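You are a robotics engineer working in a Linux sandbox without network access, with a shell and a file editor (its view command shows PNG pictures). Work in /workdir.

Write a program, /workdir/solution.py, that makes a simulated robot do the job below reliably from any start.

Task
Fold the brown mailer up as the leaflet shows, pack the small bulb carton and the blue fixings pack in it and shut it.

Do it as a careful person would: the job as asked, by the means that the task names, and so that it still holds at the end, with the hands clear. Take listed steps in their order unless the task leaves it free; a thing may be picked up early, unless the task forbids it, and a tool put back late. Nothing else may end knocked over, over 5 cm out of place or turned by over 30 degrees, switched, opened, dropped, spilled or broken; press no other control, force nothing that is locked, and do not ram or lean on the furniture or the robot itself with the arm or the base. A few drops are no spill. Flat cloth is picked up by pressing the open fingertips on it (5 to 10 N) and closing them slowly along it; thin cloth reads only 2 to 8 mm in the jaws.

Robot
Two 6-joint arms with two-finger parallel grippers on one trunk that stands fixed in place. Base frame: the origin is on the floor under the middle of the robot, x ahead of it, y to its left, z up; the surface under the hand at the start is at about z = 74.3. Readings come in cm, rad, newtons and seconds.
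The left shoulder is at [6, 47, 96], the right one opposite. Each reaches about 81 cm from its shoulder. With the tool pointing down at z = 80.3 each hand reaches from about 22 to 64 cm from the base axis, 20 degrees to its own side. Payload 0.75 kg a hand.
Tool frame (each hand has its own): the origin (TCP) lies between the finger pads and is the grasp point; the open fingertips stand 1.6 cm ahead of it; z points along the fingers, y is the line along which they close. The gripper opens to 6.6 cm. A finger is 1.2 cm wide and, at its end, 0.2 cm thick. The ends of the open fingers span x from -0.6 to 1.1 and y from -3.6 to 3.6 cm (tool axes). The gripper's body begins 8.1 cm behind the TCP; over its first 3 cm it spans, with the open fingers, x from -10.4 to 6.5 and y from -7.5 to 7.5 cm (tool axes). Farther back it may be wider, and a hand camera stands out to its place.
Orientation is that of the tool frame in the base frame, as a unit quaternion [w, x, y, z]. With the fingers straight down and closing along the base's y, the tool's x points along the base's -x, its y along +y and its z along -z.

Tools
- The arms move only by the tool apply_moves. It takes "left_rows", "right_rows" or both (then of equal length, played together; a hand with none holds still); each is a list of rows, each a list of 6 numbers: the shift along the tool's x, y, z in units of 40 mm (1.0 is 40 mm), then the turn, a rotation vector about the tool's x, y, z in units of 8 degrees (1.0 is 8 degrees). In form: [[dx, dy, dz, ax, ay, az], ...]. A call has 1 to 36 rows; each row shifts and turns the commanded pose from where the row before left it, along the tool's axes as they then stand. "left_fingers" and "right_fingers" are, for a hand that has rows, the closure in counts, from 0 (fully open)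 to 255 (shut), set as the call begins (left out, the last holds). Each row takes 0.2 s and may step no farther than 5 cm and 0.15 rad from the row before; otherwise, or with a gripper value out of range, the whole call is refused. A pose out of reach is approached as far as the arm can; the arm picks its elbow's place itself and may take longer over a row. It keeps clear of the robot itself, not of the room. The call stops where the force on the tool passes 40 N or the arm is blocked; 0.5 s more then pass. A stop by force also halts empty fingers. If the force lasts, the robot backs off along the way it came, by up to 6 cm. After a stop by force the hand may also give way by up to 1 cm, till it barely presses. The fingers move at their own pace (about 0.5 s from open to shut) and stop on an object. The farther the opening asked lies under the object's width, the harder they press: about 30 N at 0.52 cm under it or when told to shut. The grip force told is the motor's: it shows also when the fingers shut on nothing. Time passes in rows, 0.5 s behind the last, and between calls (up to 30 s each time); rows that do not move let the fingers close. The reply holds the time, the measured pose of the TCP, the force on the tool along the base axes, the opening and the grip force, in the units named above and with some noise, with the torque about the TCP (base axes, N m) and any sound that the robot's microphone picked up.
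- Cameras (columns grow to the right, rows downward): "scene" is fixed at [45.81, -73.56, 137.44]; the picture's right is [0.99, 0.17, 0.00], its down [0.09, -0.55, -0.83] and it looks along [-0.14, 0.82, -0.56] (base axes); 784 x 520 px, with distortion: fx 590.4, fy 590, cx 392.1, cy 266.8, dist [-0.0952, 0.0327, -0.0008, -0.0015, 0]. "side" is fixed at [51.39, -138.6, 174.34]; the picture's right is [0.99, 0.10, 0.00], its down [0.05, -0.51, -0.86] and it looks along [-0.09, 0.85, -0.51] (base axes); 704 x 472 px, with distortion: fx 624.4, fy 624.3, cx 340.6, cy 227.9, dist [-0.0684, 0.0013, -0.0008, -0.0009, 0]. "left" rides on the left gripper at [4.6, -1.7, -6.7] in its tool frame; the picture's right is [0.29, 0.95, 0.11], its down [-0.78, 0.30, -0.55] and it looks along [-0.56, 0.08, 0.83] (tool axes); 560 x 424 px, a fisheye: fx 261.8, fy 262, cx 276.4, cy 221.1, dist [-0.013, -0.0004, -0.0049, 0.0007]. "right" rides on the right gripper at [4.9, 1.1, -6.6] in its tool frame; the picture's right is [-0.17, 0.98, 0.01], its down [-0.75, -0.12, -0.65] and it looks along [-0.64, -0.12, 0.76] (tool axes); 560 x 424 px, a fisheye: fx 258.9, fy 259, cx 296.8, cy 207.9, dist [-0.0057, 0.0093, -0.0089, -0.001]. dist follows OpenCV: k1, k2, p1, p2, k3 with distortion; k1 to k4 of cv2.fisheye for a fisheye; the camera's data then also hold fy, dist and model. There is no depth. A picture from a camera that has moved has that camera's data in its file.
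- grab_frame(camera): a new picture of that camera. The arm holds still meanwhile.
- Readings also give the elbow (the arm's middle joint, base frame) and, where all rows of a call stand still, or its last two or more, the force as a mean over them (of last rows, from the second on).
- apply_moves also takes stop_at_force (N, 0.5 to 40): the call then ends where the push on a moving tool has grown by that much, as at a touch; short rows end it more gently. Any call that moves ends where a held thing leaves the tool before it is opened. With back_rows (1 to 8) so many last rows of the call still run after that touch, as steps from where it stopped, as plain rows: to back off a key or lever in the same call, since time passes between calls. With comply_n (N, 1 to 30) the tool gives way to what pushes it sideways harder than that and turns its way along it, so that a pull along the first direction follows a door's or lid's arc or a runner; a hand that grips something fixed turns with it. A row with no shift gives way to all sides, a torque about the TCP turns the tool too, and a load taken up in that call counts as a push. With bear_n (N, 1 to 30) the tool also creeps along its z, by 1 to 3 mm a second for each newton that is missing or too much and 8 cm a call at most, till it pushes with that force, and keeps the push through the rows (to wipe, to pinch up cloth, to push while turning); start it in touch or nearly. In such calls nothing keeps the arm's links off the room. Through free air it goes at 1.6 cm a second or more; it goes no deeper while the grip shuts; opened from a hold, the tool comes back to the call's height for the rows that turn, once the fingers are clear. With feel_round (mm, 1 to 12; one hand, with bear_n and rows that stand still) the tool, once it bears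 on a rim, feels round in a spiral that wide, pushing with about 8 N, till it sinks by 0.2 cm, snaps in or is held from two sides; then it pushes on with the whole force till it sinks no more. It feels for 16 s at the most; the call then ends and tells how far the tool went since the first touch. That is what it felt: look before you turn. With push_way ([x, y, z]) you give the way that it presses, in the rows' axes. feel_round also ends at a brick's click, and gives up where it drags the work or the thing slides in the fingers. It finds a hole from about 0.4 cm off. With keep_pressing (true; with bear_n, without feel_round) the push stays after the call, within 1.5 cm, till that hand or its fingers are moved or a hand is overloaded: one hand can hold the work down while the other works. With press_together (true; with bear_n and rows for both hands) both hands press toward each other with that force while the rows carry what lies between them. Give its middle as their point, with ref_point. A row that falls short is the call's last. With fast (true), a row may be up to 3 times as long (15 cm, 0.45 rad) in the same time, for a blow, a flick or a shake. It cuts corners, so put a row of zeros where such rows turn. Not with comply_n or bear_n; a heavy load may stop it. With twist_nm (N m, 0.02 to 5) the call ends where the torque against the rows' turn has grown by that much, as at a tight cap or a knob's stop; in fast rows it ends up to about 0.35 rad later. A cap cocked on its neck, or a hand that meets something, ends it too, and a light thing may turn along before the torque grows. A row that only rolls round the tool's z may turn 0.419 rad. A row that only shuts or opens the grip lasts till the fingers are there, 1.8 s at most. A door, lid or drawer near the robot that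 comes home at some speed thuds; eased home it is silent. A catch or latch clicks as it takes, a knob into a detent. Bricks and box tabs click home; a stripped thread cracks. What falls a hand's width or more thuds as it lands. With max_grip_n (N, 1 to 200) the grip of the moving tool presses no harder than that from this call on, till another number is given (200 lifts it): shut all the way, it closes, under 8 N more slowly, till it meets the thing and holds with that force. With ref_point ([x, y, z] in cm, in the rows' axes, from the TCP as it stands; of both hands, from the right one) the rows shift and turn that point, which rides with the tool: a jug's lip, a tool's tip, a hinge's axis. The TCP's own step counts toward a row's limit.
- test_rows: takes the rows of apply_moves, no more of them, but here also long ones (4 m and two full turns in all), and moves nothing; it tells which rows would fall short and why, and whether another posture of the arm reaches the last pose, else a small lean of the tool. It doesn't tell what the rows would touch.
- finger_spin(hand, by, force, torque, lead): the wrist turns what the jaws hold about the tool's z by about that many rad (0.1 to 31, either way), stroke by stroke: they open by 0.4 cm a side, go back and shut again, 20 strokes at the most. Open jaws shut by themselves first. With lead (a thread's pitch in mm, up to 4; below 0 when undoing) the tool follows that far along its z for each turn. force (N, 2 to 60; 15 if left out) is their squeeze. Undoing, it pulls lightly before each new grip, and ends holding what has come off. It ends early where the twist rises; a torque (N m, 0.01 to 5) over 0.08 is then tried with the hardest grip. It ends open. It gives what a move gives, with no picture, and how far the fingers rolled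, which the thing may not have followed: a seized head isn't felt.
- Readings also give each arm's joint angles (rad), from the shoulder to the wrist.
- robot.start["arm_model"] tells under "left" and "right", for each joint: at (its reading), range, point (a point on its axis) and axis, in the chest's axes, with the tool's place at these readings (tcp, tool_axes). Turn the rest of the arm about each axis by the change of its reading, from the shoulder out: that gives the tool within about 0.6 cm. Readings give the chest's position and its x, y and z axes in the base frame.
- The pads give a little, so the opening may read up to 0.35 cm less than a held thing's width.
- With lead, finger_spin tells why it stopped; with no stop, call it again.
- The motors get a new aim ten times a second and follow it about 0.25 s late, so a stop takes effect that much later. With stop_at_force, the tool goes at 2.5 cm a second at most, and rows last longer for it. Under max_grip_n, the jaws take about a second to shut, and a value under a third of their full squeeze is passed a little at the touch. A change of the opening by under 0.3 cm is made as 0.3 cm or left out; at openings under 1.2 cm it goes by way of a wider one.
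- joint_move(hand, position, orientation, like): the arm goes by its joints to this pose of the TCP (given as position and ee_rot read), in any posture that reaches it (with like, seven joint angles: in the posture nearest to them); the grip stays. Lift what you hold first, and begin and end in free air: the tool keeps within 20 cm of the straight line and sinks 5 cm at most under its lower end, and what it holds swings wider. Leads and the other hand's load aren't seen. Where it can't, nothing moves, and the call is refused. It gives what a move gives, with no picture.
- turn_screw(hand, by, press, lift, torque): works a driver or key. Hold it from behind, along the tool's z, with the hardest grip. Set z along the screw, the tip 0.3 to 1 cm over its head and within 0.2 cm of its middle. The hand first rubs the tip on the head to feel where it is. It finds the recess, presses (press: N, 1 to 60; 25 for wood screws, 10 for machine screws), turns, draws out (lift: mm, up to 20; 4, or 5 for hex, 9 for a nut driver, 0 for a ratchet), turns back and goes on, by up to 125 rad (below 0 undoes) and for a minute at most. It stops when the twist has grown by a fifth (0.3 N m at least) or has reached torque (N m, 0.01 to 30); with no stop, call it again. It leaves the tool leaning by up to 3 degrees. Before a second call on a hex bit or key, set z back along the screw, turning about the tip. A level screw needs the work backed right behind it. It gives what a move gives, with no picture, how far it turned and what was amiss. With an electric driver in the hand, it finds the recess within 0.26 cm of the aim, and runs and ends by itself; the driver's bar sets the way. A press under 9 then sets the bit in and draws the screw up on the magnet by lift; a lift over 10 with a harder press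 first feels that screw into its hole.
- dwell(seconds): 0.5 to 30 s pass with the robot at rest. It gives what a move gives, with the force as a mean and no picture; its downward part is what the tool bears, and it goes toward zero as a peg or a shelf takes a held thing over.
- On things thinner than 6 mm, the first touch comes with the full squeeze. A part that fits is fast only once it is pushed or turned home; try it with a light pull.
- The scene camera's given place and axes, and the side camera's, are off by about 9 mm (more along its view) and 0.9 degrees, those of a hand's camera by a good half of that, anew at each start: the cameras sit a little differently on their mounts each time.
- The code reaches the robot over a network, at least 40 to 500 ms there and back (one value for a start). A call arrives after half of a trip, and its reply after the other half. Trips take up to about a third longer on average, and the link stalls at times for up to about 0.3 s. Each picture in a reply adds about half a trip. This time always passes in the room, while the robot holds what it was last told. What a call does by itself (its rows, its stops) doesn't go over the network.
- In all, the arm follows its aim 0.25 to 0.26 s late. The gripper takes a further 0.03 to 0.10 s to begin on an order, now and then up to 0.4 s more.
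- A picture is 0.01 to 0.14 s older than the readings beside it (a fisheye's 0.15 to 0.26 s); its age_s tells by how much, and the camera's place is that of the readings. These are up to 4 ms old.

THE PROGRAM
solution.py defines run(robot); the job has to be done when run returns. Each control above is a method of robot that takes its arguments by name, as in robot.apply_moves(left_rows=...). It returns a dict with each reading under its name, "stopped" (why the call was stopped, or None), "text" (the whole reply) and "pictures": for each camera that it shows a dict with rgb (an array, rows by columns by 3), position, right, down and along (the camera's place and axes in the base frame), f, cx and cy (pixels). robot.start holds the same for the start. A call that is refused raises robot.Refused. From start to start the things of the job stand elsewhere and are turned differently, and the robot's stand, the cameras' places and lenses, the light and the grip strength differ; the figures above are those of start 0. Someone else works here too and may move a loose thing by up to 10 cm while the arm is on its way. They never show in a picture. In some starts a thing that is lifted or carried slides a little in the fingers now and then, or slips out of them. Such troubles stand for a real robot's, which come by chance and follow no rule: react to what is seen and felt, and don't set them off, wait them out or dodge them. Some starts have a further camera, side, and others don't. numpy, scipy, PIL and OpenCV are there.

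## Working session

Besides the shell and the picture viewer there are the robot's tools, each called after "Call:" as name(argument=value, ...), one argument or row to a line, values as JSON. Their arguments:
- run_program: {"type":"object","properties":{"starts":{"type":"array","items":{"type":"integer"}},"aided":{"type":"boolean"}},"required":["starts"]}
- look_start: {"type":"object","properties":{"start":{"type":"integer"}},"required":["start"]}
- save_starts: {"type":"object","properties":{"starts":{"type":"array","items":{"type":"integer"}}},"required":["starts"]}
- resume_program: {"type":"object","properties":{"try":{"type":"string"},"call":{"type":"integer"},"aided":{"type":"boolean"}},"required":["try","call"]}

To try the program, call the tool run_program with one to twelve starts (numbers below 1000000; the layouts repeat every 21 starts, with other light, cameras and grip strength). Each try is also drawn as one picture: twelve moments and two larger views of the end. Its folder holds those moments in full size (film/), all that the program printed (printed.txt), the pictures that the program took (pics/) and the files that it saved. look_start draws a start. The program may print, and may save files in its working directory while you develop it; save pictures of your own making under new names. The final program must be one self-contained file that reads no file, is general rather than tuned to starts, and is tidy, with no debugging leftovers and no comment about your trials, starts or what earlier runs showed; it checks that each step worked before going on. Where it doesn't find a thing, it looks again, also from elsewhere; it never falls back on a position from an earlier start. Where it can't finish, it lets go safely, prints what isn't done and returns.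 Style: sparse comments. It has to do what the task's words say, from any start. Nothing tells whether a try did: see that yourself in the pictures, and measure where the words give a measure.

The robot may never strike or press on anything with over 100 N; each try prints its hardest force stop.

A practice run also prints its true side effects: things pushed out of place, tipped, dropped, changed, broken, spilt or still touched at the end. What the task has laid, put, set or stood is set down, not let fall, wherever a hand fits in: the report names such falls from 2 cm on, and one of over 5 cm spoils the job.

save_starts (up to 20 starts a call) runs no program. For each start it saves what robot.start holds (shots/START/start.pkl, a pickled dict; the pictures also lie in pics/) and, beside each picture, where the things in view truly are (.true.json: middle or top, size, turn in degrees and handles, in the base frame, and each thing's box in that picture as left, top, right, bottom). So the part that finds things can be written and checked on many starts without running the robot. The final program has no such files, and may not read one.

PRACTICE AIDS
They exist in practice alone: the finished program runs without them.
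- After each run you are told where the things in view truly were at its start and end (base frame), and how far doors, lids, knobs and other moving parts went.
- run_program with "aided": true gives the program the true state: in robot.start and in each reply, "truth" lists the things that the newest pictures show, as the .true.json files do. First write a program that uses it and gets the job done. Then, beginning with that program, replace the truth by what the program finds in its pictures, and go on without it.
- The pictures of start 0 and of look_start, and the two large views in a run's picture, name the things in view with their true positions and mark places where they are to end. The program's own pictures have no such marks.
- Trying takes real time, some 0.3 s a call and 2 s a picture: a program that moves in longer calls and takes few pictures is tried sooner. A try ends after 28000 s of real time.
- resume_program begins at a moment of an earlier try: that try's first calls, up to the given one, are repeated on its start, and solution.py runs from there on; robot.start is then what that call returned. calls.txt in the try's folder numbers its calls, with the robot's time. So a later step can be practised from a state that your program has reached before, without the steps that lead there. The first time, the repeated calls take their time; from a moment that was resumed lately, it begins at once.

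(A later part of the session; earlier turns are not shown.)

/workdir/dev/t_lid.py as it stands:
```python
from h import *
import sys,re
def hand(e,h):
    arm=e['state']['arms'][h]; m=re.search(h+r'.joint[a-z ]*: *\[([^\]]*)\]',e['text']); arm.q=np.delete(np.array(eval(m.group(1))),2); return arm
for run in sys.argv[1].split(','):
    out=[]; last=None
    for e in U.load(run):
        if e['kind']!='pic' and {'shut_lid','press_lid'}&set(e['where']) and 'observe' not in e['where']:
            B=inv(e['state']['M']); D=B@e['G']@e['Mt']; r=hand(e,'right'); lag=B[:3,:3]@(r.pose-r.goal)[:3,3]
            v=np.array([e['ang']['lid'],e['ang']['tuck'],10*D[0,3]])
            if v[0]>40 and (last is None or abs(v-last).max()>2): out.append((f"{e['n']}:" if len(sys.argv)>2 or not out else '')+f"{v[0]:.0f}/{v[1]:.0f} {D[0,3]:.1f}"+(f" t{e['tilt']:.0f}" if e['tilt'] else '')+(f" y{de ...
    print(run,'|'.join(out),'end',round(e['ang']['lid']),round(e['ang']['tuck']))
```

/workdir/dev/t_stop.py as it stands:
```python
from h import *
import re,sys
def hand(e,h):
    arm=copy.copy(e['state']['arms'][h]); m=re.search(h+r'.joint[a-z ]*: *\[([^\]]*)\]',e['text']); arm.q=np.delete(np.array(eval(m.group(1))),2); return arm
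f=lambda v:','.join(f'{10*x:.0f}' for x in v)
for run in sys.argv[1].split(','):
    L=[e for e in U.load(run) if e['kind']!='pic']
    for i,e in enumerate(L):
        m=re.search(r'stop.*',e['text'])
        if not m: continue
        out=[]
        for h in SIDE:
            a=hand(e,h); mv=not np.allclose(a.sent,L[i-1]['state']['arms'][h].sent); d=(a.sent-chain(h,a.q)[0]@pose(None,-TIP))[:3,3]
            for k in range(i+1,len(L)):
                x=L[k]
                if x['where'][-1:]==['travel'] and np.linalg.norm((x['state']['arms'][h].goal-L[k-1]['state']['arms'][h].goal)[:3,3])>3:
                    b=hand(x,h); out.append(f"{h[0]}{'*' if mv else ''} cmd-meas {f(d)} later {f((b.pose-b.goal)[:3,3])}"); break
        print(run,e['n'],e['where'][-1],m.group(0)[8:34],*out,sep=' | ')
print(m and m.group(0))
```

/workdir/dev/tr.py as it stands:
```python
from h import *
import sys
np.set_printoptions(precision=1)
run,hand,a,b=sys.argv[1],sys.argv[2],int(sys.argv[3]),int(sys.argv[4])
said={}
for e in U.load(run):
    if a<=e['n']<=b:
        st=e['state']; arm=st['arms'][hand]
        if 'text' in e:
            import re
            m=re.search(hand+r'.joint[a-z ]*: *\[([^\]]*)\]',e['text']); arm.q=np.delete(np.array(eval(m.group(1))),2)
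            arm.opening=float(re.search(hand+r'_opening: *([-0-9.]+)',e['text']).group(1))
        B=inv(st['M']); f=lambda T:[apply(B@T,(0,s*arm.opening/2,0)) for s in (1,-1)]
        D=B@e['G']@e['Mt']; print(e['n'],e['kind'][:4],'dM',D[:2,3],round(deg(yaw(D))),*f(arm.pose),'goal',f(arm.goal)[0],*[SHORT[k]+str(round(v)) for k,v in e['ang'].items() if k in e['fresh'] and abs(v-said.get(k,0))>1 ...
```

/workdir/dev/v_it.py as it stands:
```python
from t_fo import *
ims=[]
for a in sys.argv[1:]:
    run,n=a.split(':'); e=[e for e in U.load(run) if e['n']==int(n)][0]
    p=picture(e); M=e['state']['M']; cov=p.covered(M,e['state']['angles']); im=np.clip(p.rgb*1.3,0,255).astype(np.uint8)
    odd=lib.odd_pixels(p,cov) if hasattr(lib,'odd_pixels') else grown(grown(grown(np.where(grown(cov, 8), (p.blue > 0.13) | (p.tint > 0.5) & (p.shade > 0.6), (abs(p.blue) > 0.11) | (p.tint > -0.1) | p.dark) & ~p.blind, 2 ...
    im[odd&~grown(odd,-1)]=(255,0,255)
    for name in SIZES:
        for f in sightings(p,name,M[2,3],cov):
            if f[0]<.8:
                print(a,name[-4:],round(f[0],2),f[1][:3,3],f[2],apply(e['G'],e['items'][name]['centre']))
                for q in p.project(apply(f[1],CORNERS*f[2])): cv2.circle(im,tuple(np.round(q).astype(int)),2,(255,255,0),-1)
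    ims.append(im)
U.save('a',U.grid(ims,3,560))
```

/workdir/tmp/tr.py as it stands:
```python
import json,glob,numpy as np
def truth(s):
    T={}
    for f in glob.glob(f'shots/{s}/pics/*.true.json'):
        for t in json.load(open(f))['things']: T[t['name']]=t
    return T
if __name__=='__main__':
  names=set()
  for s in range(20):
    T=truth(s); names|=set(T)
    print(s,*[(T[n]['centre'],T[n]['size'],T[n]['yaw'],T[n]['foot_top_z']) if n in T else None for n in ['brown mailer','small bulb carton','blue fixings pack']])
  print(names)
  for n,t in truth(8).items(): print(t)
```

Call:
run_program(
  starts=[29,31,22,26,30],
  aided=true,
)

```text
start 29: the program ran to its end; ended at 414 s after 284 calls; force stops 0; side effects: none; picture: runs/064_start29/film.png
truly, at the start (base frame, cm): brown mailer middle [36.7, 12.2, 73.4], turned -73.0 degrees; small bulb carton middle [38.6, -15.2, 74.9], turned -94.0 degrees; brown mailer inside top [37.0, 12.3, 73.6], turned -73.0 degrees; blue fixings pack middle [40.7, 35.4, 74.2], turned -117.0 degrees; brown mailer left back ear middle [41.2, 25.4, 73.4], turned to 0.0 degrees (shut 90.0, open 0.0); brown mailer left lid wing middle [49.5, 26.8, 73.4], turned to 0.0 degrees (shut 90.0, open 0.0); brown mailer left inner wall middle [31.3, 30.1, 73.4], turned to 0.0 degrees (shut 90.0, open 0.0); brown mailer left wall top middle [32.2, 27.1, 73.4], turned to 0.0 degrees (shut 90.0, open 0.0); brown mailer left outer wall middle [33.2, 24.0, 73.4], turned to -0.0 degrees (shut 90.0, open 0.0); brown mailer right front ear middle [32.1, -1.0, 73.4], turned to -0.0 degrees (shut 90.0, open 0.0); brown mailer lid middle [52.4, 16.9, 73.4], turned to -0.0 degrees (shut 90.0, open 0.0); brown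 mailer back wall middle [44.6, 14.6, 73.4], turned to -0.0 degrees (shut 90.0, open 0.0); brown mailer right outer wall middle [40.2, 0.5, 73.4], turned to -0.0 degrees (shut 90.0, open 0.0); brown mailer right wall top middle [41.1, -2.6, 73.4], turned to 0.0 degrees (shut 90.0, open 0.0); brown mailer front wall middle [28.7, 9.8, 73.4], turned to 0.0 degrees (shut 90.0, open 0.0); brown mailer right inner wall middle [42.0, -5.7, 73.4], turned to 0.0 degrees (shut 90.0, open 0.0)
truly, at the end (base frame, cm): brown mailer middle [36.7, 12.2, 73.4], turned -73.0 degrees; small bulb carton middle [44.8, -30.5, 74.9], turned -93.0 degrees; brown mailer inside top [37.0, 12.3, 73.6], turned -73.0 degrees; blue fixings pack middle [40.7, 35.4, 74.2], turned -117.0 degrees; brown mailer left back ear middle [41.2, 25.4, 73.4], turned to 0.0 degrees (shut 90.0, open 0.0); brown mailer left outer wall middle [33.2, 24.0, 73.4], turned to -0.0 degrees (shut 90.0, open 0.0); brown mailer left wall top middle [32.2, 27.1, 73.4], turned to 0.0 degrees (shut 90.0, open 0.0); brown mailer left inner wall middle [31.3, 30.1, 73.4], turned to 0.0 degrees (shut 90.0, open 0.0); brown mailer left lid wing middle [49.5, 26.8, 73.4], turned to 0.0 degrees (shut 90.0, open 0.0); brown mailer back wall middle [44.6, 14.6, 73.4], turned to -0.0 degrees (shut 90.0, open 0.0); brown mailer left front ear middle [25.6, 20.8, 73.4], turned to -0.0 degrees (shut 90.0, open 0.0); brown mailer lid middle [52.4, 16.9, 73.4], turned to -0.0 degrees (shut 90.0, open 0.0); brown mailer front wall middle [28.7, 9.8, 73.4], turned to 0.0 degrees (shut 90.0, open 0.0); brown mailer tuck flap middle [59.9, 19.2, 73.4], turned to -0.0 degrees (shut 90.0, open 0.0); brown mailer right back ear middle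 [47.7, 3.7, 73.4], turned to 0.0 degrees (shut 90.0, open 0.0); brown mailer right lid wing middle [55.4, 7.1, 73.4], turned to 0.0 degrees (shut 90.0, open 0.0)
truly, parts that move: brown mailer left back ear turns from 90 (shut) to 0 (open) degrees: 0 at the start, 0 to 0 on the way, 0 at the end; brown mailer left lid wing turns from 90 (shut) to 0 (open) degrees: 0 at the start, 0 to 0 on the way, 0 at the end; brown mailer left inner wall turns from 90 (shut) to 0 (open) degrees: 0 at the start, 0 to 0 on the way, 0 at the end; brown mailer left wall top turns from 90 (shut) to 0 (open) degrees: 0 at the start, 0 to 0 on the way, 0 at the end; brown mailer left outer wall turns from 90 (shut) to 0 (open) degrees: -0 at the start, -0 to -0 on the way, -0 at the end; brown mailer right front ear turns from 90 (shut) to 0 (open) degrees: -0 at the start, -0 to -0 on the way, -0 at the end; brown mailer lid turns from 90 (shut) to 0 (open) degrees: -0 at the start, -0 to -0 on the way, -0 at the end; brown mailer back wall turns from 90 (shut) to 0 (open) degrees: -0 at the start, -0 to -0 on the way, -0 at the end

start 31: the program ran to its end; ended at 1473 s after 633 calls; force stops 0; side effects: none; picture: runs/064_start31/film.png
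truly, at the start (base frame, cm): brown mailer middle [39.5, -8.8, 74.0], turned -125.0 degrees; small bulb carton middle [41.4, -37.2, 75.5], turned -92.0 degrees; brown mailer inside top [39.9, -9.0, 74.2], turned -125.0 degrees; blue fixings pack middle [42.4, 22.3, 74.8], turned -110.0 degrees; brown mailer left front ear middle [39.4, 5.2, 74.0], turned to -0.0 degrees (shut 90.0, open 0.0); brown mailer front wall middle [32.8, -4.0, 74.0], turned to 0.0 degrees (shut 90.0, open 0.0); brown mailer left outer wall middle [46.6, 1.2, 74.0], turned to -0.0 degrees (shut 90.0, open 0.0); brown mailer left wall top middle [48.5, 3.8, 74.0], turned to 0.0 degrees (shut 90.0, open 0.0); brown mailer left inner wall middle [50.3, 6.4, 74.0], turned to 0.0 degrees (shut 90.0, open 0.0); brown mailer right lid wing middle [47.0, -26.8, 74.0], turned to 0.0 degrees (shut 90.0, open 0.0); brown mailer right back ear middle [39.6, -22.8, 74.0], turned to 0.0 degrees (shut 90.0, open 0.0); brown mailer left back ear middle [52.8, -4.3, 74.0], turned to 0.0 degrees (shut 90.0, open 0.0); brown mailer right inner wall middle [28.7, -24.0, 74.0], turned to 0.0 degrees (shut 90.0, open 0.0); brown mailer right front ear middle [26.3, -13.4, 74.0], turned to -0.0 degrees (shut 90.0, open 0.0); brown mailer right wall top middle [30.6, -21.4, 74.0], turned to 0.0 degrees (shut 90.0, open 0.0); brown mailer right outer wall middle [32.4, -18.8, 74.0], turned to -0.0 degrees (shut 90.0, open 0.0)
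truly, at the end (base frame, cm): brown mailer middle [36.3, 0.4, 74.0], turned -86.0 degrees; small bulb carton middle [37.1, -3.8, 75.8], turned 4.0 degrees; brown mailer inside top [36.7, 0.4, 74.2], turned -86.0 degrees; blue fixings pack middle [36.8, 4.3, 75.1], turned 3.0 degrees; brown mailer left wall top middle [35.6, 9.4, 79.9], turned to 83.9 degrees (shut 90.0, open 0.0); brown mailer right wall top middle [37.0, -8.6, 79.9], turned to 80.1 degrees (shut 90.0, open 0.0); brown mailer left outer wall middle [35.6, 9.7, 77.0], turned to 89.5 degrees (shut 90.0, open 0.0); brown mailer left back ear middle [38.6, 9.6, 76.7], turned to 89.5 degrees (shut 90.0, open 0.0); brown mailer right outer wall middle [37.0, -8.9, 77.0], turned to 89.6 degrees (shut 90.0, open 0.0); brown mailer left inner wall middle [35.7, 9.0, 77.1], turned to 95.3 degrees (shut 90.0, open 0.0); brown mailer left lid wing middle [35.8, 8.5, 77.5], turned to 93.8 degrees (shut 90.0, open 0.0); brown mailer right inner wall middle [37.0, -8.2, 77.1], turned to 99.1 degrees (shut 90.0, open 0.0); brown mailer right lid wing middle [37.0, -7.7, 77.5], turned to 92.5 degrees (shut 90.0, open 0.0); brown mailer right front ear middle [34.0, -8.8, 76.8], turned to 89.5 degrees (shut 90.0, open 0.0); brown mailer left front ear middle [32.6, 9.2, 76.8], turned to 89.5 degrees (shut 90.0, open 0.0); brown mailer lid middle [36.4, 0.4, 79.6], turned to 91.5 degrees (shut 90.0, open 0.0)
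truly, parts that move: brown mailer left front ear turns from 90 (shut) to 0 (open) degrees: -0 at the start, -19.9 to 162.9 on the way, 89.5 at the end; brown mailer front wall turns from 90 (shut) to 0 (open) degrees: 0 at the start, 0 to 145.2 on the way, 89.4 at the end; brown mailer left outer wall turns from 90 (shut) to 0 (open) degrees: -0 at the start, -0.1 to 90.5 on the way, 89.5 at the end; brown mailer left wall top turns from 90 (shut) to 0 (open) degrees: 0 at the start, -0.1 to 98.9 on the way, 83.9 at the end; brown mailer left inner wall turns from 90 (shut) to 0 (open) degrees: 0 at the start, 0 to 105.8 on the way, 95.3 at the end; brown mailer right lid wing turns from 90 (shut) to 0 (open) degrees: 0 at the start, 0 to 162.9 on the way, 92.5 at the end; brown mailer right back ear turns from 90 (shut) to 0 (open) degrees: 0 at the start, -27.8 to 150.2 on the way, 89.5 at the end; brown mailer left back ear turns from 90 (shut) to 0 (open) degrees: 0 at the start, -27.8 to 157.6 on the way, 89.5 at the end

start 22: the program ran to its end; ended at 1580 s after 704 calls; force stops 0; side effects: none; picture: runs/064_start22/film.png
truly, at the start (base frame, cm): brown mailer middle [33.2, -7.7, 74.0], turned -118.0 degrees; small bulb carton middle [37.5, 26.9, 75.4], turned -104.0 degrees; brown mailer inside top [33.6, -7.9, 74.2], turned -118.0 degrees; blue fixings pack middle [33.0, -37.2, 74.8], turned -67.0 degrees; brown mailer left front ear middle [31.3, 6.2, 74.0], turned to -0.0 degrees (shut 90.0, open 0.0); brown mailer right lid wing middle [43.0, -24.5, 74.0], turned to 0.0 degrees (shut 90.0, open 0.0); brown mailer left outer wall middle [38.9, 3.1, 74.0], turned to -0.0 degrees (shut 90.0, open 0.0); brown mailer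 left wall top middle [40.4, 6.0, 74.0], turned to 0.0 degrees (shut 90.0, open 0.0); brown mailer right back ear middle [35.1, -21.5, 74.0], turned to 0.0 degrees (shut 90.0, open 0.0); brown mailer left inner wall middle [41.9, 8.8, 74.0], turned to 0.0 degrees (shut 90.0, open 0.0); brown mailer front wall middle [25.9, -3.8, 74.0], turned to 0.0 degrees (shut 90.0, open 0.0); brown mailer lid middle [47.8, -15.4, 74.0], turned to -0.0 degrees (shut 90.0, open 0.0); brown mailer left back ear middle [45.7, -1.4, 74.0], turned to 0.0 degrees (shut 90.0, open 0.0); brown mailer right wall top middle [26.0, -21.4, 74.0], turned to 0.0 degrees (shut 90.0, open 0.0); brown mailer right outer wall middle [27.5, -18.5, 74.0], turned to -0.0 degrees (shut 90.0, open 0.0); brown mailer back wall middle [40.6, -11.6, 74.0], turned to -0.0 degrees (shut 90.0, open 0.0)
truly, at the end (base frame, cm): brown mailer middle [35.8, 0.7, 74.0], turned -83.0 degrees; small bulb carton middle [36.1, 5.0, 75.7], turned -175.0 degrees; brown mailer inside top [36.2, 0.7, 74.2], turned -83.0 degrees; brown mailer right wall top middle [36.9, -8.3, 79.9], turned to 80.5 degrees (shut 90.0, open 0.0); brown mailer left wall top middle [34.6, 9.6, 79.9], turned to 85.6 degrees (shut 90.0, open 0.0); brown mailer right outer wall middle [37.0, -8.6, 76.9], turned to 89.6 degrees (shut 90.0, open 0.0); brown mailer left back ear middle [37.5, 10.0, 76.7], turned to 89.5 degrees (shut 90.0, open 0.0); brown mailer left outer wall middle [34.5, 9.9, 76.9], turned to 89.5 degrees (shut 90.0, open 0.0); brown mailer right inner wall middle [36.9, -7.9, 77.1], turned to 98.7 degrees (shut 90.0, open 0.0); brown mailer right lid wing middle [36.9, -7.4, 77.5], turned to 92.6 degrees (shut 90.0, open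 0.0); brown mailer right front ear middle [33.9, -8.7, 76.8], turned to 89.5 degrees (shut 90.0, open 0.0); brown mailer left inner wall middle [34.6, 9.2, 77.0], turned to 93.7 degrees (shut 90.0, open 0.0); brown mailer left lid wing middle [34.8, 8.7, 77.5], turned to 94.5 degrees (shut 90.0, open 0.0); brown mailer right back ear middle [39.9, -7.9, 76.7], turned to 89.5 degrees (shut 90.0, open 0.0); brown mailer left front ear middle [31.6, 9.2, 76.8], turned to 89.5 degrees (shut 90.0, open 0.0); brown mailer lid middle [35.8, 0.7, 79.6], turned to 91.5 degrees (shut 90.0, open 0.0)
truly, parts that move: brown mailer left front ear turns from 90 (shut) to 0 (open) degrees: -0 at the start, -19.6 to 154.7 on the way, 89.5 at the end; brown mailer right lid wing turns from 90 (shut) to 0 (open) degrees: 0 at the start, 0 to 162.7 on the way, 92.6 at the end; brown mailer left outer wall turns from 90 (shut) to 0 (open) degrees: -0 at the start, -0.1 to 90.5 on the way, 89.5 at the end; brown mailer left wall top turns from 90 (shut) to 0 (open) degrees: 0 at the start, -0.1 to 99 on the way, 85.6 at the end; brown mailer right back ear turns from 90 (shut) to 0 (open) degrees: 0 at the start, -27.8 to 151.9 on the way, 89.5 at the end; brown mailer left inner wall turns from 90 (shut) to 0 (open) degrees: 0 at the start, 0 to 107.6 on the way, 93.7 at the end; brown mailer front wall turns from 90 (shut) to 0 (open) degrees: 0 at the start, 0 to 145.1 on the way, 89.4 at the end; brown mailer lid turns from 90 (shut) to 0 (open) degrees: -0 at the start, -1.6 to 91.5 on the way, 91.5 at the end

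start 26: the program ran to its end; ended at 1246 s after 635 calls; force stops 0; side effects: none; picture: runs/064_start26/film.png
truly, at the start (base frame, cm): brown mailer middle [34.5, -4.0, 73.8], turned -64.0 degrees; small bulb carton middle [33.3, -27.8, 75.1], turned -94.0 degrees; brown mailer inside top [34.8, -3.9, 73.9], turned -64.0 degrees; blue fixings pack middle [31.2, 33.7, 74.5], turned -89.0 degrees; brown mailer left wall top middle [27.6, 9.8, 73.8], turned to 0.0 degrees (shut 90.0, open 0.0); brown mailer left back ear middle [36.7, 9.8, 73.8], turned to 0.0 degrees (shut 90.0, open 0.0); brown mailer left inner wall middle [26.2, 12.7, 73.8], turned to 0.0 degrees (shut 90.0, open 0.0); brown mailer left outer wall middle [29.0, 6.9, 73.8], turned to -0.0 degrees (shut 90.0, open 0.0); brown mailer right front ear middle [32.2, -17.8, 73.8], turned to -0.0 degrees (shut 90.0, open 0.0); brown mailer left lid wing middle [44.6, 12.5, 73.8], turned to 0.0 degrees (shut 90.0, open 0.0); brown mailer right outer wall middle [39.9, -15.0, 73.8], turned to -0.0 degrees (shut 90.0, open 0.0); brown mailer front wall middle [27.0, -7.7, 73.8], turned to 0.0 degrees (shut 90.0, open 0.0); brown mailer left front ear middle [22.1, 2.5, 73.8], turned to -0.0 degrees (shut 90.0, open 0.0); brown mailer right wall top middle [41.3, -17.9, 73.8], turned to 0.0 degrees (shut 90.0, open 0.0); brown mailer back wall middle [41.9, -0.3, 73.8], turned to -0.0 degrees (shut 90.0, open 0.0); brown mailer right inner wall middle [42.7, -20.8, 73.8], turned to 0.0 degrees (shut 90.0, open 0.0)
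truly, at the end (base frame, cm): brown mailer middle [36.5, 0.7, 73.8], turned -86.0 degrees; small bulb carton middle [37.4, -3.4, 75.4], turned 3.0 degrees; brown mailer inside top [36.9, 0.8, 73.9], turned -86.0 degrees; blue fixings pack middle [36.8, 4.7, 74.8], turned -176.0 degrees; brown mailer right wall top middle [37.2, -8.3, 79.6], turned to 82.1 degrees (shut 90.0, open 0.0); brown mailer left wall top middle [35.8, 9.7, 79.6], turned to 83.5 degrees (shut 90.0, open 0.0); brown mailer right outer wall middle [37.2, -8.6, 76.7], turned to 89.6 degrees (shut 90.0, open 0.0); brown mailer left outer wall middle [35.8, 10.1, 76.7], turned to 89.6 degrees (shut 90.0, open 0.0); brown mailer left back ear middle [38.8, 10.0, 76.5], turned to 89.5 degrees (shut 90.0, open 0.0); brown mailer right inner wall middle [37.1, -7.9, 76.8], turned to 97.1 degrees (shut 90.0, open 0.0); brown mailer right lid wing middle [37.2, -7.3, 77.2], turned to 93.3 degrees (shut 90.0, open 0.0); brown mailer right back ear middle [40.1, -8.0, 76.5], turned to 89.5 degrees (shut 90.0, open 0.0); brown mailer left inner wall middle [35.8, 9.4, 76.8], turned to 95.7 degrees (shut 90.0, open 0.0); brown mailer right front ear middle [34.1, -8.5, 76.6], turned to 89.5 degrees (shut 90.0, open 0.0); brown mailer left lid wing middle [35.9, 8.7, 77.2], turned to 95.4 degrees (shut 90.0, open 0.0); brown mailer left front ear middle [32.7, 9.5, 76.6], turned to 89.5 degrees (shut 90.0, open 0.0)
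truly, parts that move: brown mailer left wall top turns from 90 (shut) to 0 (open) degrees: 0 at the start, -0.1 to 99 on the way, 83.5 at the end; brown mailer left back ear turns from 90 (shut) to 0 (open) degrees: 0 at the start, -27.9 to 151.5 on the way, 89.5 at the end; brown mailer left inner wall turns from 90 (shut) to 0 (open) degrees: 0 at the start, 0 to 104.5 on the way, 95.7 at the end; brown mailer left outer wall turns from 90 (shut) to 0 (open) degrees: -0 at the start, -0.1 to 90.4 on the way, 89.6 at the end; brown mailer right front ear turns from 90 (shut) to 0 (open) degrees: -0 at the start, -19.5 to 154.3 on the way, 89.5 at the end; brown mailer left lid wing turns from 90 (shut) to 0 (open) degrees: 0 at the start, 0 to 163.7 on the way, 95.4 at the end; brown mailer right outer wall turns from 90 (shut) to 0 (open) degrees: -0 at the start, -0.1 to 90.5 on the way, 89.6 at the end; brown mailer front wall turns from 90 (shut) to 0 (open) degrees: 0 at the start, 0 to 145 on the way, 89.4 at the end

start 30: the program ran to its end; ended at 1380 s after 682 calls; force stops 0; side effects: none; picture: runs/064_start30/film.png
truly, at the start (base frame, cm): brown mailer middle [26.9, 7.7, 73.3], turned -122.0 degrees; small bulb carton middle [32.7, -26.1, 74.8], turned -56.0 degrees; brown mailer inside top [27.2, 7.4, 73.5], turned -122.0 degrees; blue fixings pack middle [25.6, 40.4, 74.1], turned -38.0 degrees; brown mailer left inner wall middle [36.9, 23.4, 73.3], turned to 0.0 degrees (shut 90.0, open 0.0); brown mailer right lid wing middle [35.4, -9.9, 73.3], turned to 0.0 degrees (shut 90.0, open 0.0); brown mailer right back ear middle [27.8, -6.3, 73.3], turned to 0.0 degrees (shut 90.0, open 0.0); brown mailer left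 wall top middle [35.2, 20.8, 73.3], turned to 0.0 degrees (shut 90.0, open 0.0); brown mailer lid middle [40.8, -1.1, 73.3], turned to -0.0 degrees (shut 90.0, open 0.0); brown mailer back wall middle [33.9, 3.2, 73.3], turned to -0.0 degrees (shut 90.0, open 0.0); brown mailer left outer wall middle [33.4, 18.0, 73.3], turned to -0.0 degrees (shut 90.0, open 0.0); brown mailer tuck flap middle [47.4, -5.3, 73.3], turned to -0.0 degrees (shut 90.0, open 0.0); brown mailer left front ear middle [26.1, 21.6, 73.3], turned to -0.0 degrees (shut 90.0, open 0.0); brown mailer right outer wall middle [20.4, -2.7, 73.3], turned to -0.0 degrees (shut 90.0, open 0.0); brown mailer right wall top middle [18.7, -5.4, 73.3], turned to 0.0 degrees (shut 90.0, open 0.0); brown mailer right inner wall middle [17.0, -8.1, 73.3], turned to 0.0 degrees (shut 90.0, open 0.0)
truly, at the end (base frame, cm): brown mailer middle [35.9, 0.4, 73.3], turned -83.0 degrees; small bulb carton middle [36.7, -3.9, 75.1], turned -175.0 degrees; brown mailer inside top [36.3, 0.4, 73.5], turned -83.0 degrees; blue fixings pack middle [36.8, 3.9, 74.4], turned -173.0 degrees; brown mailer right wall top middle [37.0, -8.6, 79.2], turned to 80.5 degrees (shut 90.0, open 0.0); brown mailer left wall top middle [34.8, 9.3, 79.1], turned to 85.5 degrees (shut 90.0, open 0.0); brown mailer right outer wall middle [37.0, -8.9, 76.2], turned to 89.6 degrees (shut 90.0, open 0.0); brown mailer left outer wall middle [34.8, 9.6, 76.2], turned to 89.5 degrees (shut 90.0, open 0.0); brown mailer right inner wall middle [37.0, -8.2, 76.4], turned to 98.7 degrees (shut 90.0, open 0.0); brown mailer right lid wing middle [37.0, -7.5, 76.8], turned to 95.9 degrees (shut 90.0, open 0.0); brown mailer left inner wall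 middle [34.9, 8.9, 76.3], turned to 93.8 degrees (shut 90.0, open 0.0); brown mailer left lid wing middle [35.0, 8.3, 76.8], turned to 95.5 degrees (shut 90.0, open 0.0); brown mailer left front ear middle [31.8, 8.9, 76.1], turned to 89.5 degrees (shut 90.0, open 0.0); brown mailer lid middle [36.0, 0.4, 78.9], turned to 91.5 degrees (shut 90.0, open 0.0); brown mailer back wall middle [41.2, 1.0, 76.2], turned to 91.1 degrees (shut 90.0, open 0.0); brown mailer front wall middle [30.5, -0.3, 76.2], turned to 89.4 degrees (shut 90.0, open 0.0)
truly, parts that move: brown mailer left inner wall turns from 90 (shut) to 0 (open) degrees: 0 at the start, 0 to 108 on the way, 93.8 at the end; brown mailer right lid wing turns from 90 (shut) to 0 (open) degrees: 0 at the start, 0 to 166 on the way, 95.9 at the end; brown mailer right back ear turns from 90 (shut) to 0 (open) degrees: 0 at the start, -28.6 to 147.2 on the way, 89.5 at the end; brown mailer left wall top turns from 90 (shut) to 0 (open) degrees: 0 at the start, -0.2 to 99.1 on the way, 85.5 at the end; brown mailer lid turns from 90 (shut) to 0 (open) degrees: -0 at the start, -1.1 to 91.5 on the way, 91.5 at the end; brown mailer back wall turns from 90 (shut) to 0 (open) degrees: -0 at the start, -0 to 145.7 on the way, 91.1 at the end; brown mailer left outer wall turns from 90 (shut) to 0 (open) degrees: -0 at the start, -0.1 to 90.4 on the way, 89.5 at the end; brown mailer tuck flap turns from 90 (shut) to 0 (open) degrees: -0 at the start, -0 to 120.2 on the way, 88.1 at the end
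```

```bash
cd /workdir; dev/o; cd dev; python3 t_lid.py 64.29,64.31,64.22,64.26,64.30
```

```text
== runs/064_start22
cal True [ 0.1 0.5 -0.1]|36 rton38,27|36 pack32,-37|38 rton38,27|48 rton29,33|55 make_room|76 place moved -0.6,-0.6,-6|97 place|118 pry li12|137 pry ri11|156 pry lbe14|185 lift_back B44|205 bend B88|237 place share[67, 88, 88] moved -1.4,0.5,-4|258 place|278 pry F14/11|299 bend F15|314 bend F15/12|326 bend F87|350 place|368 bend rbe93/91|381 bend share[78] ERR -0.4,-0.0,1 rfe97/94|394 fold_sides|408 bend lbe95/92|421 bend lfe95/92|434 bend B88|447 raise_side lo41|! 462 [lock_side] click, click|471 lock_side lo87/90|484 fold_sides|497 raise_side ro41|! 509 [lock_side] left|! 513 [lock_side] click, click|522 lock_side lt80/86 li100/95 ro89 rt42/80 ri37/99|534 fold_sides|537 rton29,33|552 rton37,4|559 pack|562 pack32,-37 err [ 0.5 0.1 -0. ]|576 pack37,-3|583 pack|602 fold_tuck T54|632 fold_wing rw90/93|659 fold_wing lw94|692 shut_lid moved -0.6,0.1,6 L86/91|704 press_lid L86/92|The mailer is folded, packed and shut.
== runs/064_start26
cal True [ 0.5 -0.2 0.1]|36 rton34,-28|36 pack32,33|38 rton34,-28|48 rton29,-29|50 pack32,33|60 pack28,34|68 make_room|89 place|108 pry li12|127 pry ri11|147 pry lbe14|175 lift_back B42|195 bend B89|219 place|238 pry F13/11|255 bend F86|278 place|296 bend rbe91|309 bend rfe93|322 fold_sides|335 bend lbe93/90|348 bend lfe99|361 bend B89|373 raise_side lo40|! 388 [lock_side] click, click|397 lock_side lo88 lt70/80|410 fold_sides|422 raise_side ro40 rt-5/1 ri20/13|! 433 [lock_side] left|! 439 [lock_side] click, click|448 lock_side ro87/90|460 fold_sides|462 rton29,-29|478 rton38,-4|485 pack|487 pack28,34|503 pack37,4|510 pack|529 fold_tuck T53|559 fold_wing rw92|! 572 [swing_wing] left|! 574 [swing_wing] left|588 fold_wing lw94|622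 shut_lid L86/91|635 press_lid L86/92|The mailer is folded, packed and shut.
== runs/064_start29
cal True [-0.7 0.3 -0.1]|36 rton38,-14|36 pack39,36|38 rton38,-14|49 rton45,-29 MISSED|74 rton45,-29 MISSED|98 rton45,-29 MISSED|122 rton45,-29 err [-0.1 1. -0.3]|124 rton45,-29 MISSED|148 rton45,-29 MISSED|172 rton45,-29 MISSED|196 rton45,-29 err [ 0.1 1.1 -0.3]|207 rton45,-30 MISSED|232 rton45,-30 MISSED|256 rton45,-30 MISSED|280 rton45,-30 MISSED|Stopped: the small bulb carton was not found. Not done: laying the mailer ready, raising the front and back walls, folding the side walls, packing the bulb carton, packing the fixings pack, shutting t
== runs/064_start30
cal True [0.8 0.1 0.1]|36 rton34,-26|36 pack26,41|38 rton34,-26|49 rton29,-29|56 make_room|77 place moved -1.5,0.4,-7|98 place|119 pry li12|140 pry ri13|159 pry lbe15|188 lift_back B43|208 bend B89|232 place moved -1.5,0.6,-0|253 place|273 pry F13|291 bend F87|314 place|334 bend rbe91/88|348 bend rfe95|361 fold_sides|377 bend lbe89|392 bend lfe97/94|407 bend B89|420 raise_side lo40|! 432 [lock_side] left|! 436 [lock_side] click, click|445 lock_side lo88|458 fold_sides|471 raise_side ro40|! 486 [lock_side] click, click|495 lock_side lt79/86 li100/95 ro90 rt23/80 ri42/99|507 fold_sides|509 rton29,-29|525 rton37,-4|532 pack|534 pack26,41|552 pack37,4|559 pack|578 fold_tuck T54|608 fold_wing rw93/96|! 622 [swing_wing] left|636 fold_wing lw95|670 shut_lid moved -0.3,0.0,6 L86/90|682 press_lid L89/92|The mailer is folded, packed and shut.
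== runs/064_start31
cal True [0.1 0. 0.1]|36 rton42,-37|36 pack42,23|38 pack42,23|48 pack43,39|55 make_room|76 place|96 pry li13|114 pry ri10|132 pry lbe15|162 lift_back B44|183 bend B90|207 place|226 pry F12|243 bend F87|266 place|284 bend rbe89|299 bend rfe93|312 fold_sides|327 bend lbe95/91|341 bend lfe97|356 bend B89|369 raise_side lo40|! 385 [lock_side] click, click|394 lock_side lo89 lt70/80|407 fold_sides|420 raise_side ro41|! 432 [lock_side] left|! 437 [lock_side] click, click|446 lock_side ro89 rt70/80|458 fold_sides|460 rton42,-37|476 rton37,-4 err [-0.6 0.1 -0.5]|483 pack li100/95|486 pack43,39|505 pack37,4|512 pack|531 fold_tuck T56|561 fold_wing lt77/84 rw91|! 574 [swing_wing] the right wrist leant on something, up to 6 N|588 fold_wing lw94|621 shut_lid L85/88|633 press_lid L85/92|The mailer is folded, packed and shut.
64.29  end 0 0
64.31 593:43/92 0.2|47/105 0.8|47/113 0.5|53/119 0.4|60/122 0.2|66/122 0.2|65/105 -0.0|73/102 -0.1|80/98 -0.2|88/92 -0.3|88/91 0.2|92/88 0.2 end 92 88
64.22 664:46/88 0.1|50/99 0.7|50/102 0.6|54/106 0.5|54/112 0.2|60/114 0.2|67/115 0.1|68/104 -0.1|73/102 -0.3|81/98 -0.4|90/89 -0.4|91/88 0.2 end 92 88
64.26 593:44/90 0.1|47/100 1.0|46/104 0.7|45/110 0.3|52/117 0.3|57/126 -0.2|65/126 -0.2|66/107 -0.3|73/102 -0.4|81/97 -0.5|91/88 -0.5|91/88 0.1 end 92 88
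64.30 641:45/90 0.1|50/97 1.1|50/100 0.9|48/105 0.6|54/108 0.5|54/111 0.3|54/114 0.2|54/116 0.0|60/120 0.0|68/120 0.0|67/104 0.0|74/102 -0.1|81/98 -0.2|90/90 -0.2|90/89 0.1 end 92 88
```

```bash
cd /workdir/dev; python3 t_stop.py 64.22,64.26,64.30,64.31 | cut -d'|' -f1,2,5,6; python3 t_lid.py 64.31,64.26 v | cut -c1-200; python3 tr.py 64.22 right 284 296; python3 tr.py 64.22 right 301 322 | grep appl | cut -c1-120; python3 v_it.py 64.29:49 64.29:70 64.29:72 64.29:74 64.29:96 64.29:124
```

```text
64.22 | 509 | l cmd-meas -6,0,-10 later 0,-1,-1 | r* cmd-meas 2,5,15 later -1,-1,-1
64.26 | 433 | l cmd-meas -3,1,-7 later 0,-0,-0 | r* cmd-meas 2,5,17 later 1,0,2
64.26 | 572 | l* cmd-meas -6,-8,16 later 3,1,-0 | r cmd-meas -3,-5,-9 later -0,1,1
64.26 | 574 | l* cmd-meas -5,-6,14 later 3,1,-0 | r cmd-meas -5,-9,-12 later -0,1,1
64.30 | 432 | l* cmd-meas 4,-4,12 later 2,1,-1 | r cmd-meas -4,-4,-7 later 3,-0,1
64.30 | 622 | l* cmd-meas -1,-3,17 later 0,0,-0 | r cmd-meas -3,-6,-8 later 1,-1,0
64.31 | 432 | l cmd-meas -5,1,-9 later 1,-1,2 | r* cmd-meas 4,6,18 later 0,-0,0
None
64.31 593:43/92 0.2 y-0 lag0.2,0.3|597:47/105 0.8 y1 lag0.1,0.1|601:47/113 0.5 y2 lag0.1,0.0|602:53/119 0.4 y3 lag0.4,-0.0|605:60/122 0.2 y4 lag0.4,-0.1|606:66/122 0.2 y4 lag0.4,-0.1|607:65/105 -0.0 y
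64.26 593:44/90 0.1 y0 lag-0.0,0.6|597:47/100 1.0 y1 lag0.0,0.5|600:46/104 0.7 y2 lag-0.1,0.5|601:45/110 0.3 y4 lag-0.1,0.5|602:52/117 0.3 y4 lag0.1,0.3|606:57/126 -0.2 y4 lag0.2,0.2|607:65/126 -0.2 y
284 appl dM [ 0.1 -0. ] 0 [ -0.  -21.   17.9] [  4.5 -20.9  17.9] goal [ -0.2 -21.   18. ] F11 B81 lbe-5 li12 rbe-14 ri11
285 appl dM [ 0.1 -0. ] 0 [-11.7   5.6   2.3] [-8.2  5.6  5. ] goal [-12.    5.7   2.5]
286 appl dM [ 0.1 -0. ] 0 [-11.7   5.5   0.1] [-8.2  5.5  2.9] goal [-12.    5.7   0.5]
287 appl dM [ 0.1 -0. ] 0 [-12.    5.6   0.4] [-8.4  5.6  3.2] goal [-12.    5.7   0.5]
288 appl dM [ 0.1 -0. ] 0 [-11.1   6.4   0.7] [-7.6  6.4  3.5] goal [-10.1   5.7   0.5]
289 appl dM [ 0.1 -0. ] 0 [-0.7  5.1  2. ] [2.7 5.  4.9] goal [-1.3  5.7  2.7] F13
290 appl dM [ 0.1 -0. ] 0 [-0.8  5.3  2.1] [2.6 5.2 5. ] goal [-1.3  5.7  2.7]
291 appl dM [ 0.1 -0. ] 0 [-1.4  5.5  1.9] [2.1 5.5 4.8] goal [-1.3  5.7  2.7]
292 appl dM [ 0.1 -0. ] 0 [-1.5  5.6  2.3] [2.  5.7 5.2] goal [-1.3  5.7  2.7]
293 dwel dM [ 0.1 -0. ] 0 [-1.5  5.6  2.3] [2.  5.7 5.2] goal [-1.3  5.7  2.7]
294 appl dM [ 0.1 -0. ] 0 [-7.9  6.   5. ] [-4.4  6.   7.9] goal [-7.4  5.7  4.7]
295 appl dM [ 0.1 -0. ] 0 [-8.4  5.7  4.3] [-3.3  5.8  8.5] goal [-8.2  5.7  4. ]
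296 appl dM [ 0.1 -0. ] 0 [-7.9 -4.  20.7] [-3.5 -8.9 19.9] goal [-7.9 -4.1 20.9]
301 appl dM [0.1 0. ] 0 [-11.9   5.8   2.5] [-8.3  5.8  5.2] goal [-12.    5.7   2.6] F13 B81 lbe-5 li12
302 appl dM [0.1 0. ] 0 [-11.9   5.6   0.3] [-8.4  5.7  3. ] goal [-12.    5.7   0.6]
303 appl dM [0.1 0. ] 0 [-11.9   5.7   0.8] [-8.4  5.7  3.5] goal [-12.    5.7   0.6]
304 appl dM [0.2 0. ] 0 [-11.1   6.2   0.8] [-7.5  6.2  3.5] goal [-10.1   5.7   0.6]
305 appl dM [0.2 0. ] 0 [-0.6  5.   2.1] [2.8 4.9 5. ] goal [-1.3  5.7  2.7] rbe-14
306 appl dM [0.2 0. ] 0 [-1.1  5.5  2.4] [2.4 5.5 5.3] goal [-1.3  5.7  2.7]
307 appl dM [0.2 0. ] 0 [-1.   5.7  2.4] [2.4 5.7 5.3] goal [-1.3  5.7  2.7]
309 appl dM [0.2 0. ] 0 [-7.7  6.   4.7] [-4.2  6.   7.5] goal [-7.4  5.7  4.7]
310 appl dM [0.2 0. ] 0 [-8.5  5.9  4.2] [-3.3  5.9  8.3] goal [-8.2  5.7  4. ]
311 appl dM [0.1 0. ] 0 [-7.8 -3.9 20.7] [-3.5 -8.9 19.9] goal [-7.9 -4.1 20.9]
313 appl dM [0.2 0. ] 0 [ -1.2 -21.   17.8] [  5.4 -20.9  17.8] goal [ -1.3 -21.   18. ] ri11
315 appl dM [0.1 0. ] 0 [ -0.2 -21.   17.8] [  4.3 -20.9  17.8] goal [ -0.3 -21.   18. ]
316 appl dM [0.1 0. ] 0 [-11.9   5.9   2.5] [-8.3  5.8  5.2] goal [-12.    5.7   2.6]
317 appl dM [0.1 0. ] 0 [-12.    5.7   0.3] [-8.5  5.7  3.1] goal [-12.    5.7   0.6]
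318 appl dM [0.1 0. ] 0 [-10.8   6.3   0.4] [-7.3  6.3  3.2] goal [-10.1   5.7   0.5]
319 appl dM [ 0.4 -0.1] 1 [-1.5  5.7  2.8] [1.9 5.8 5.6] goal [-1.3  5.7  2.7] F141 lfe-7 rfe-6
321 appl dM [ 0.4 -0.1] 1 [-7.3  5.7  4.4] [-3.8  5.7  7.2] goal [-7.4  5.7  4.7] F86 lfe-8 rfe-8
322 appl dM [ 0.4 -0.1] 1 [-8.2  5.7  3.7] [-3.1  5.7  7.8] goal [-8.2  5.7  4. ]
64.29:70 rton 0.67 [ 46.26 -25.75  73.9 ] [2.9  1.78 1.54] [ 45.   -28.6   74.78]
64.29:70 rton 0.56 [77.33  1.14 74.83] [8.74 2.95 3.42] [ 45.   -28.6   74.78]
64.29:70 pack 0.27 [39.54 36.98 73.86] [5.46 3.39 1.47] [39.48 36.23 74.08]
64.29:72 pack 0.29 [39.55 37.5  73.86] [5.54 3.33 1.47] [39.48 36.23 74.08]
64.29:74 pack 0.32 [39.9  37.97 73.83] [5.33 3.17 1.41] [39.48 36.23 74.08]
64.29:96 pack 0.27 [39.39 37.14 73.86] [5.33 3.41 1.46] [39.48 36.23 74.08]
64.29:124 rton 0.48 [ 59.21 -30.39  76.58] [3.12 3.02 6.9 ] [ 45.   -28.6   74.78]
```

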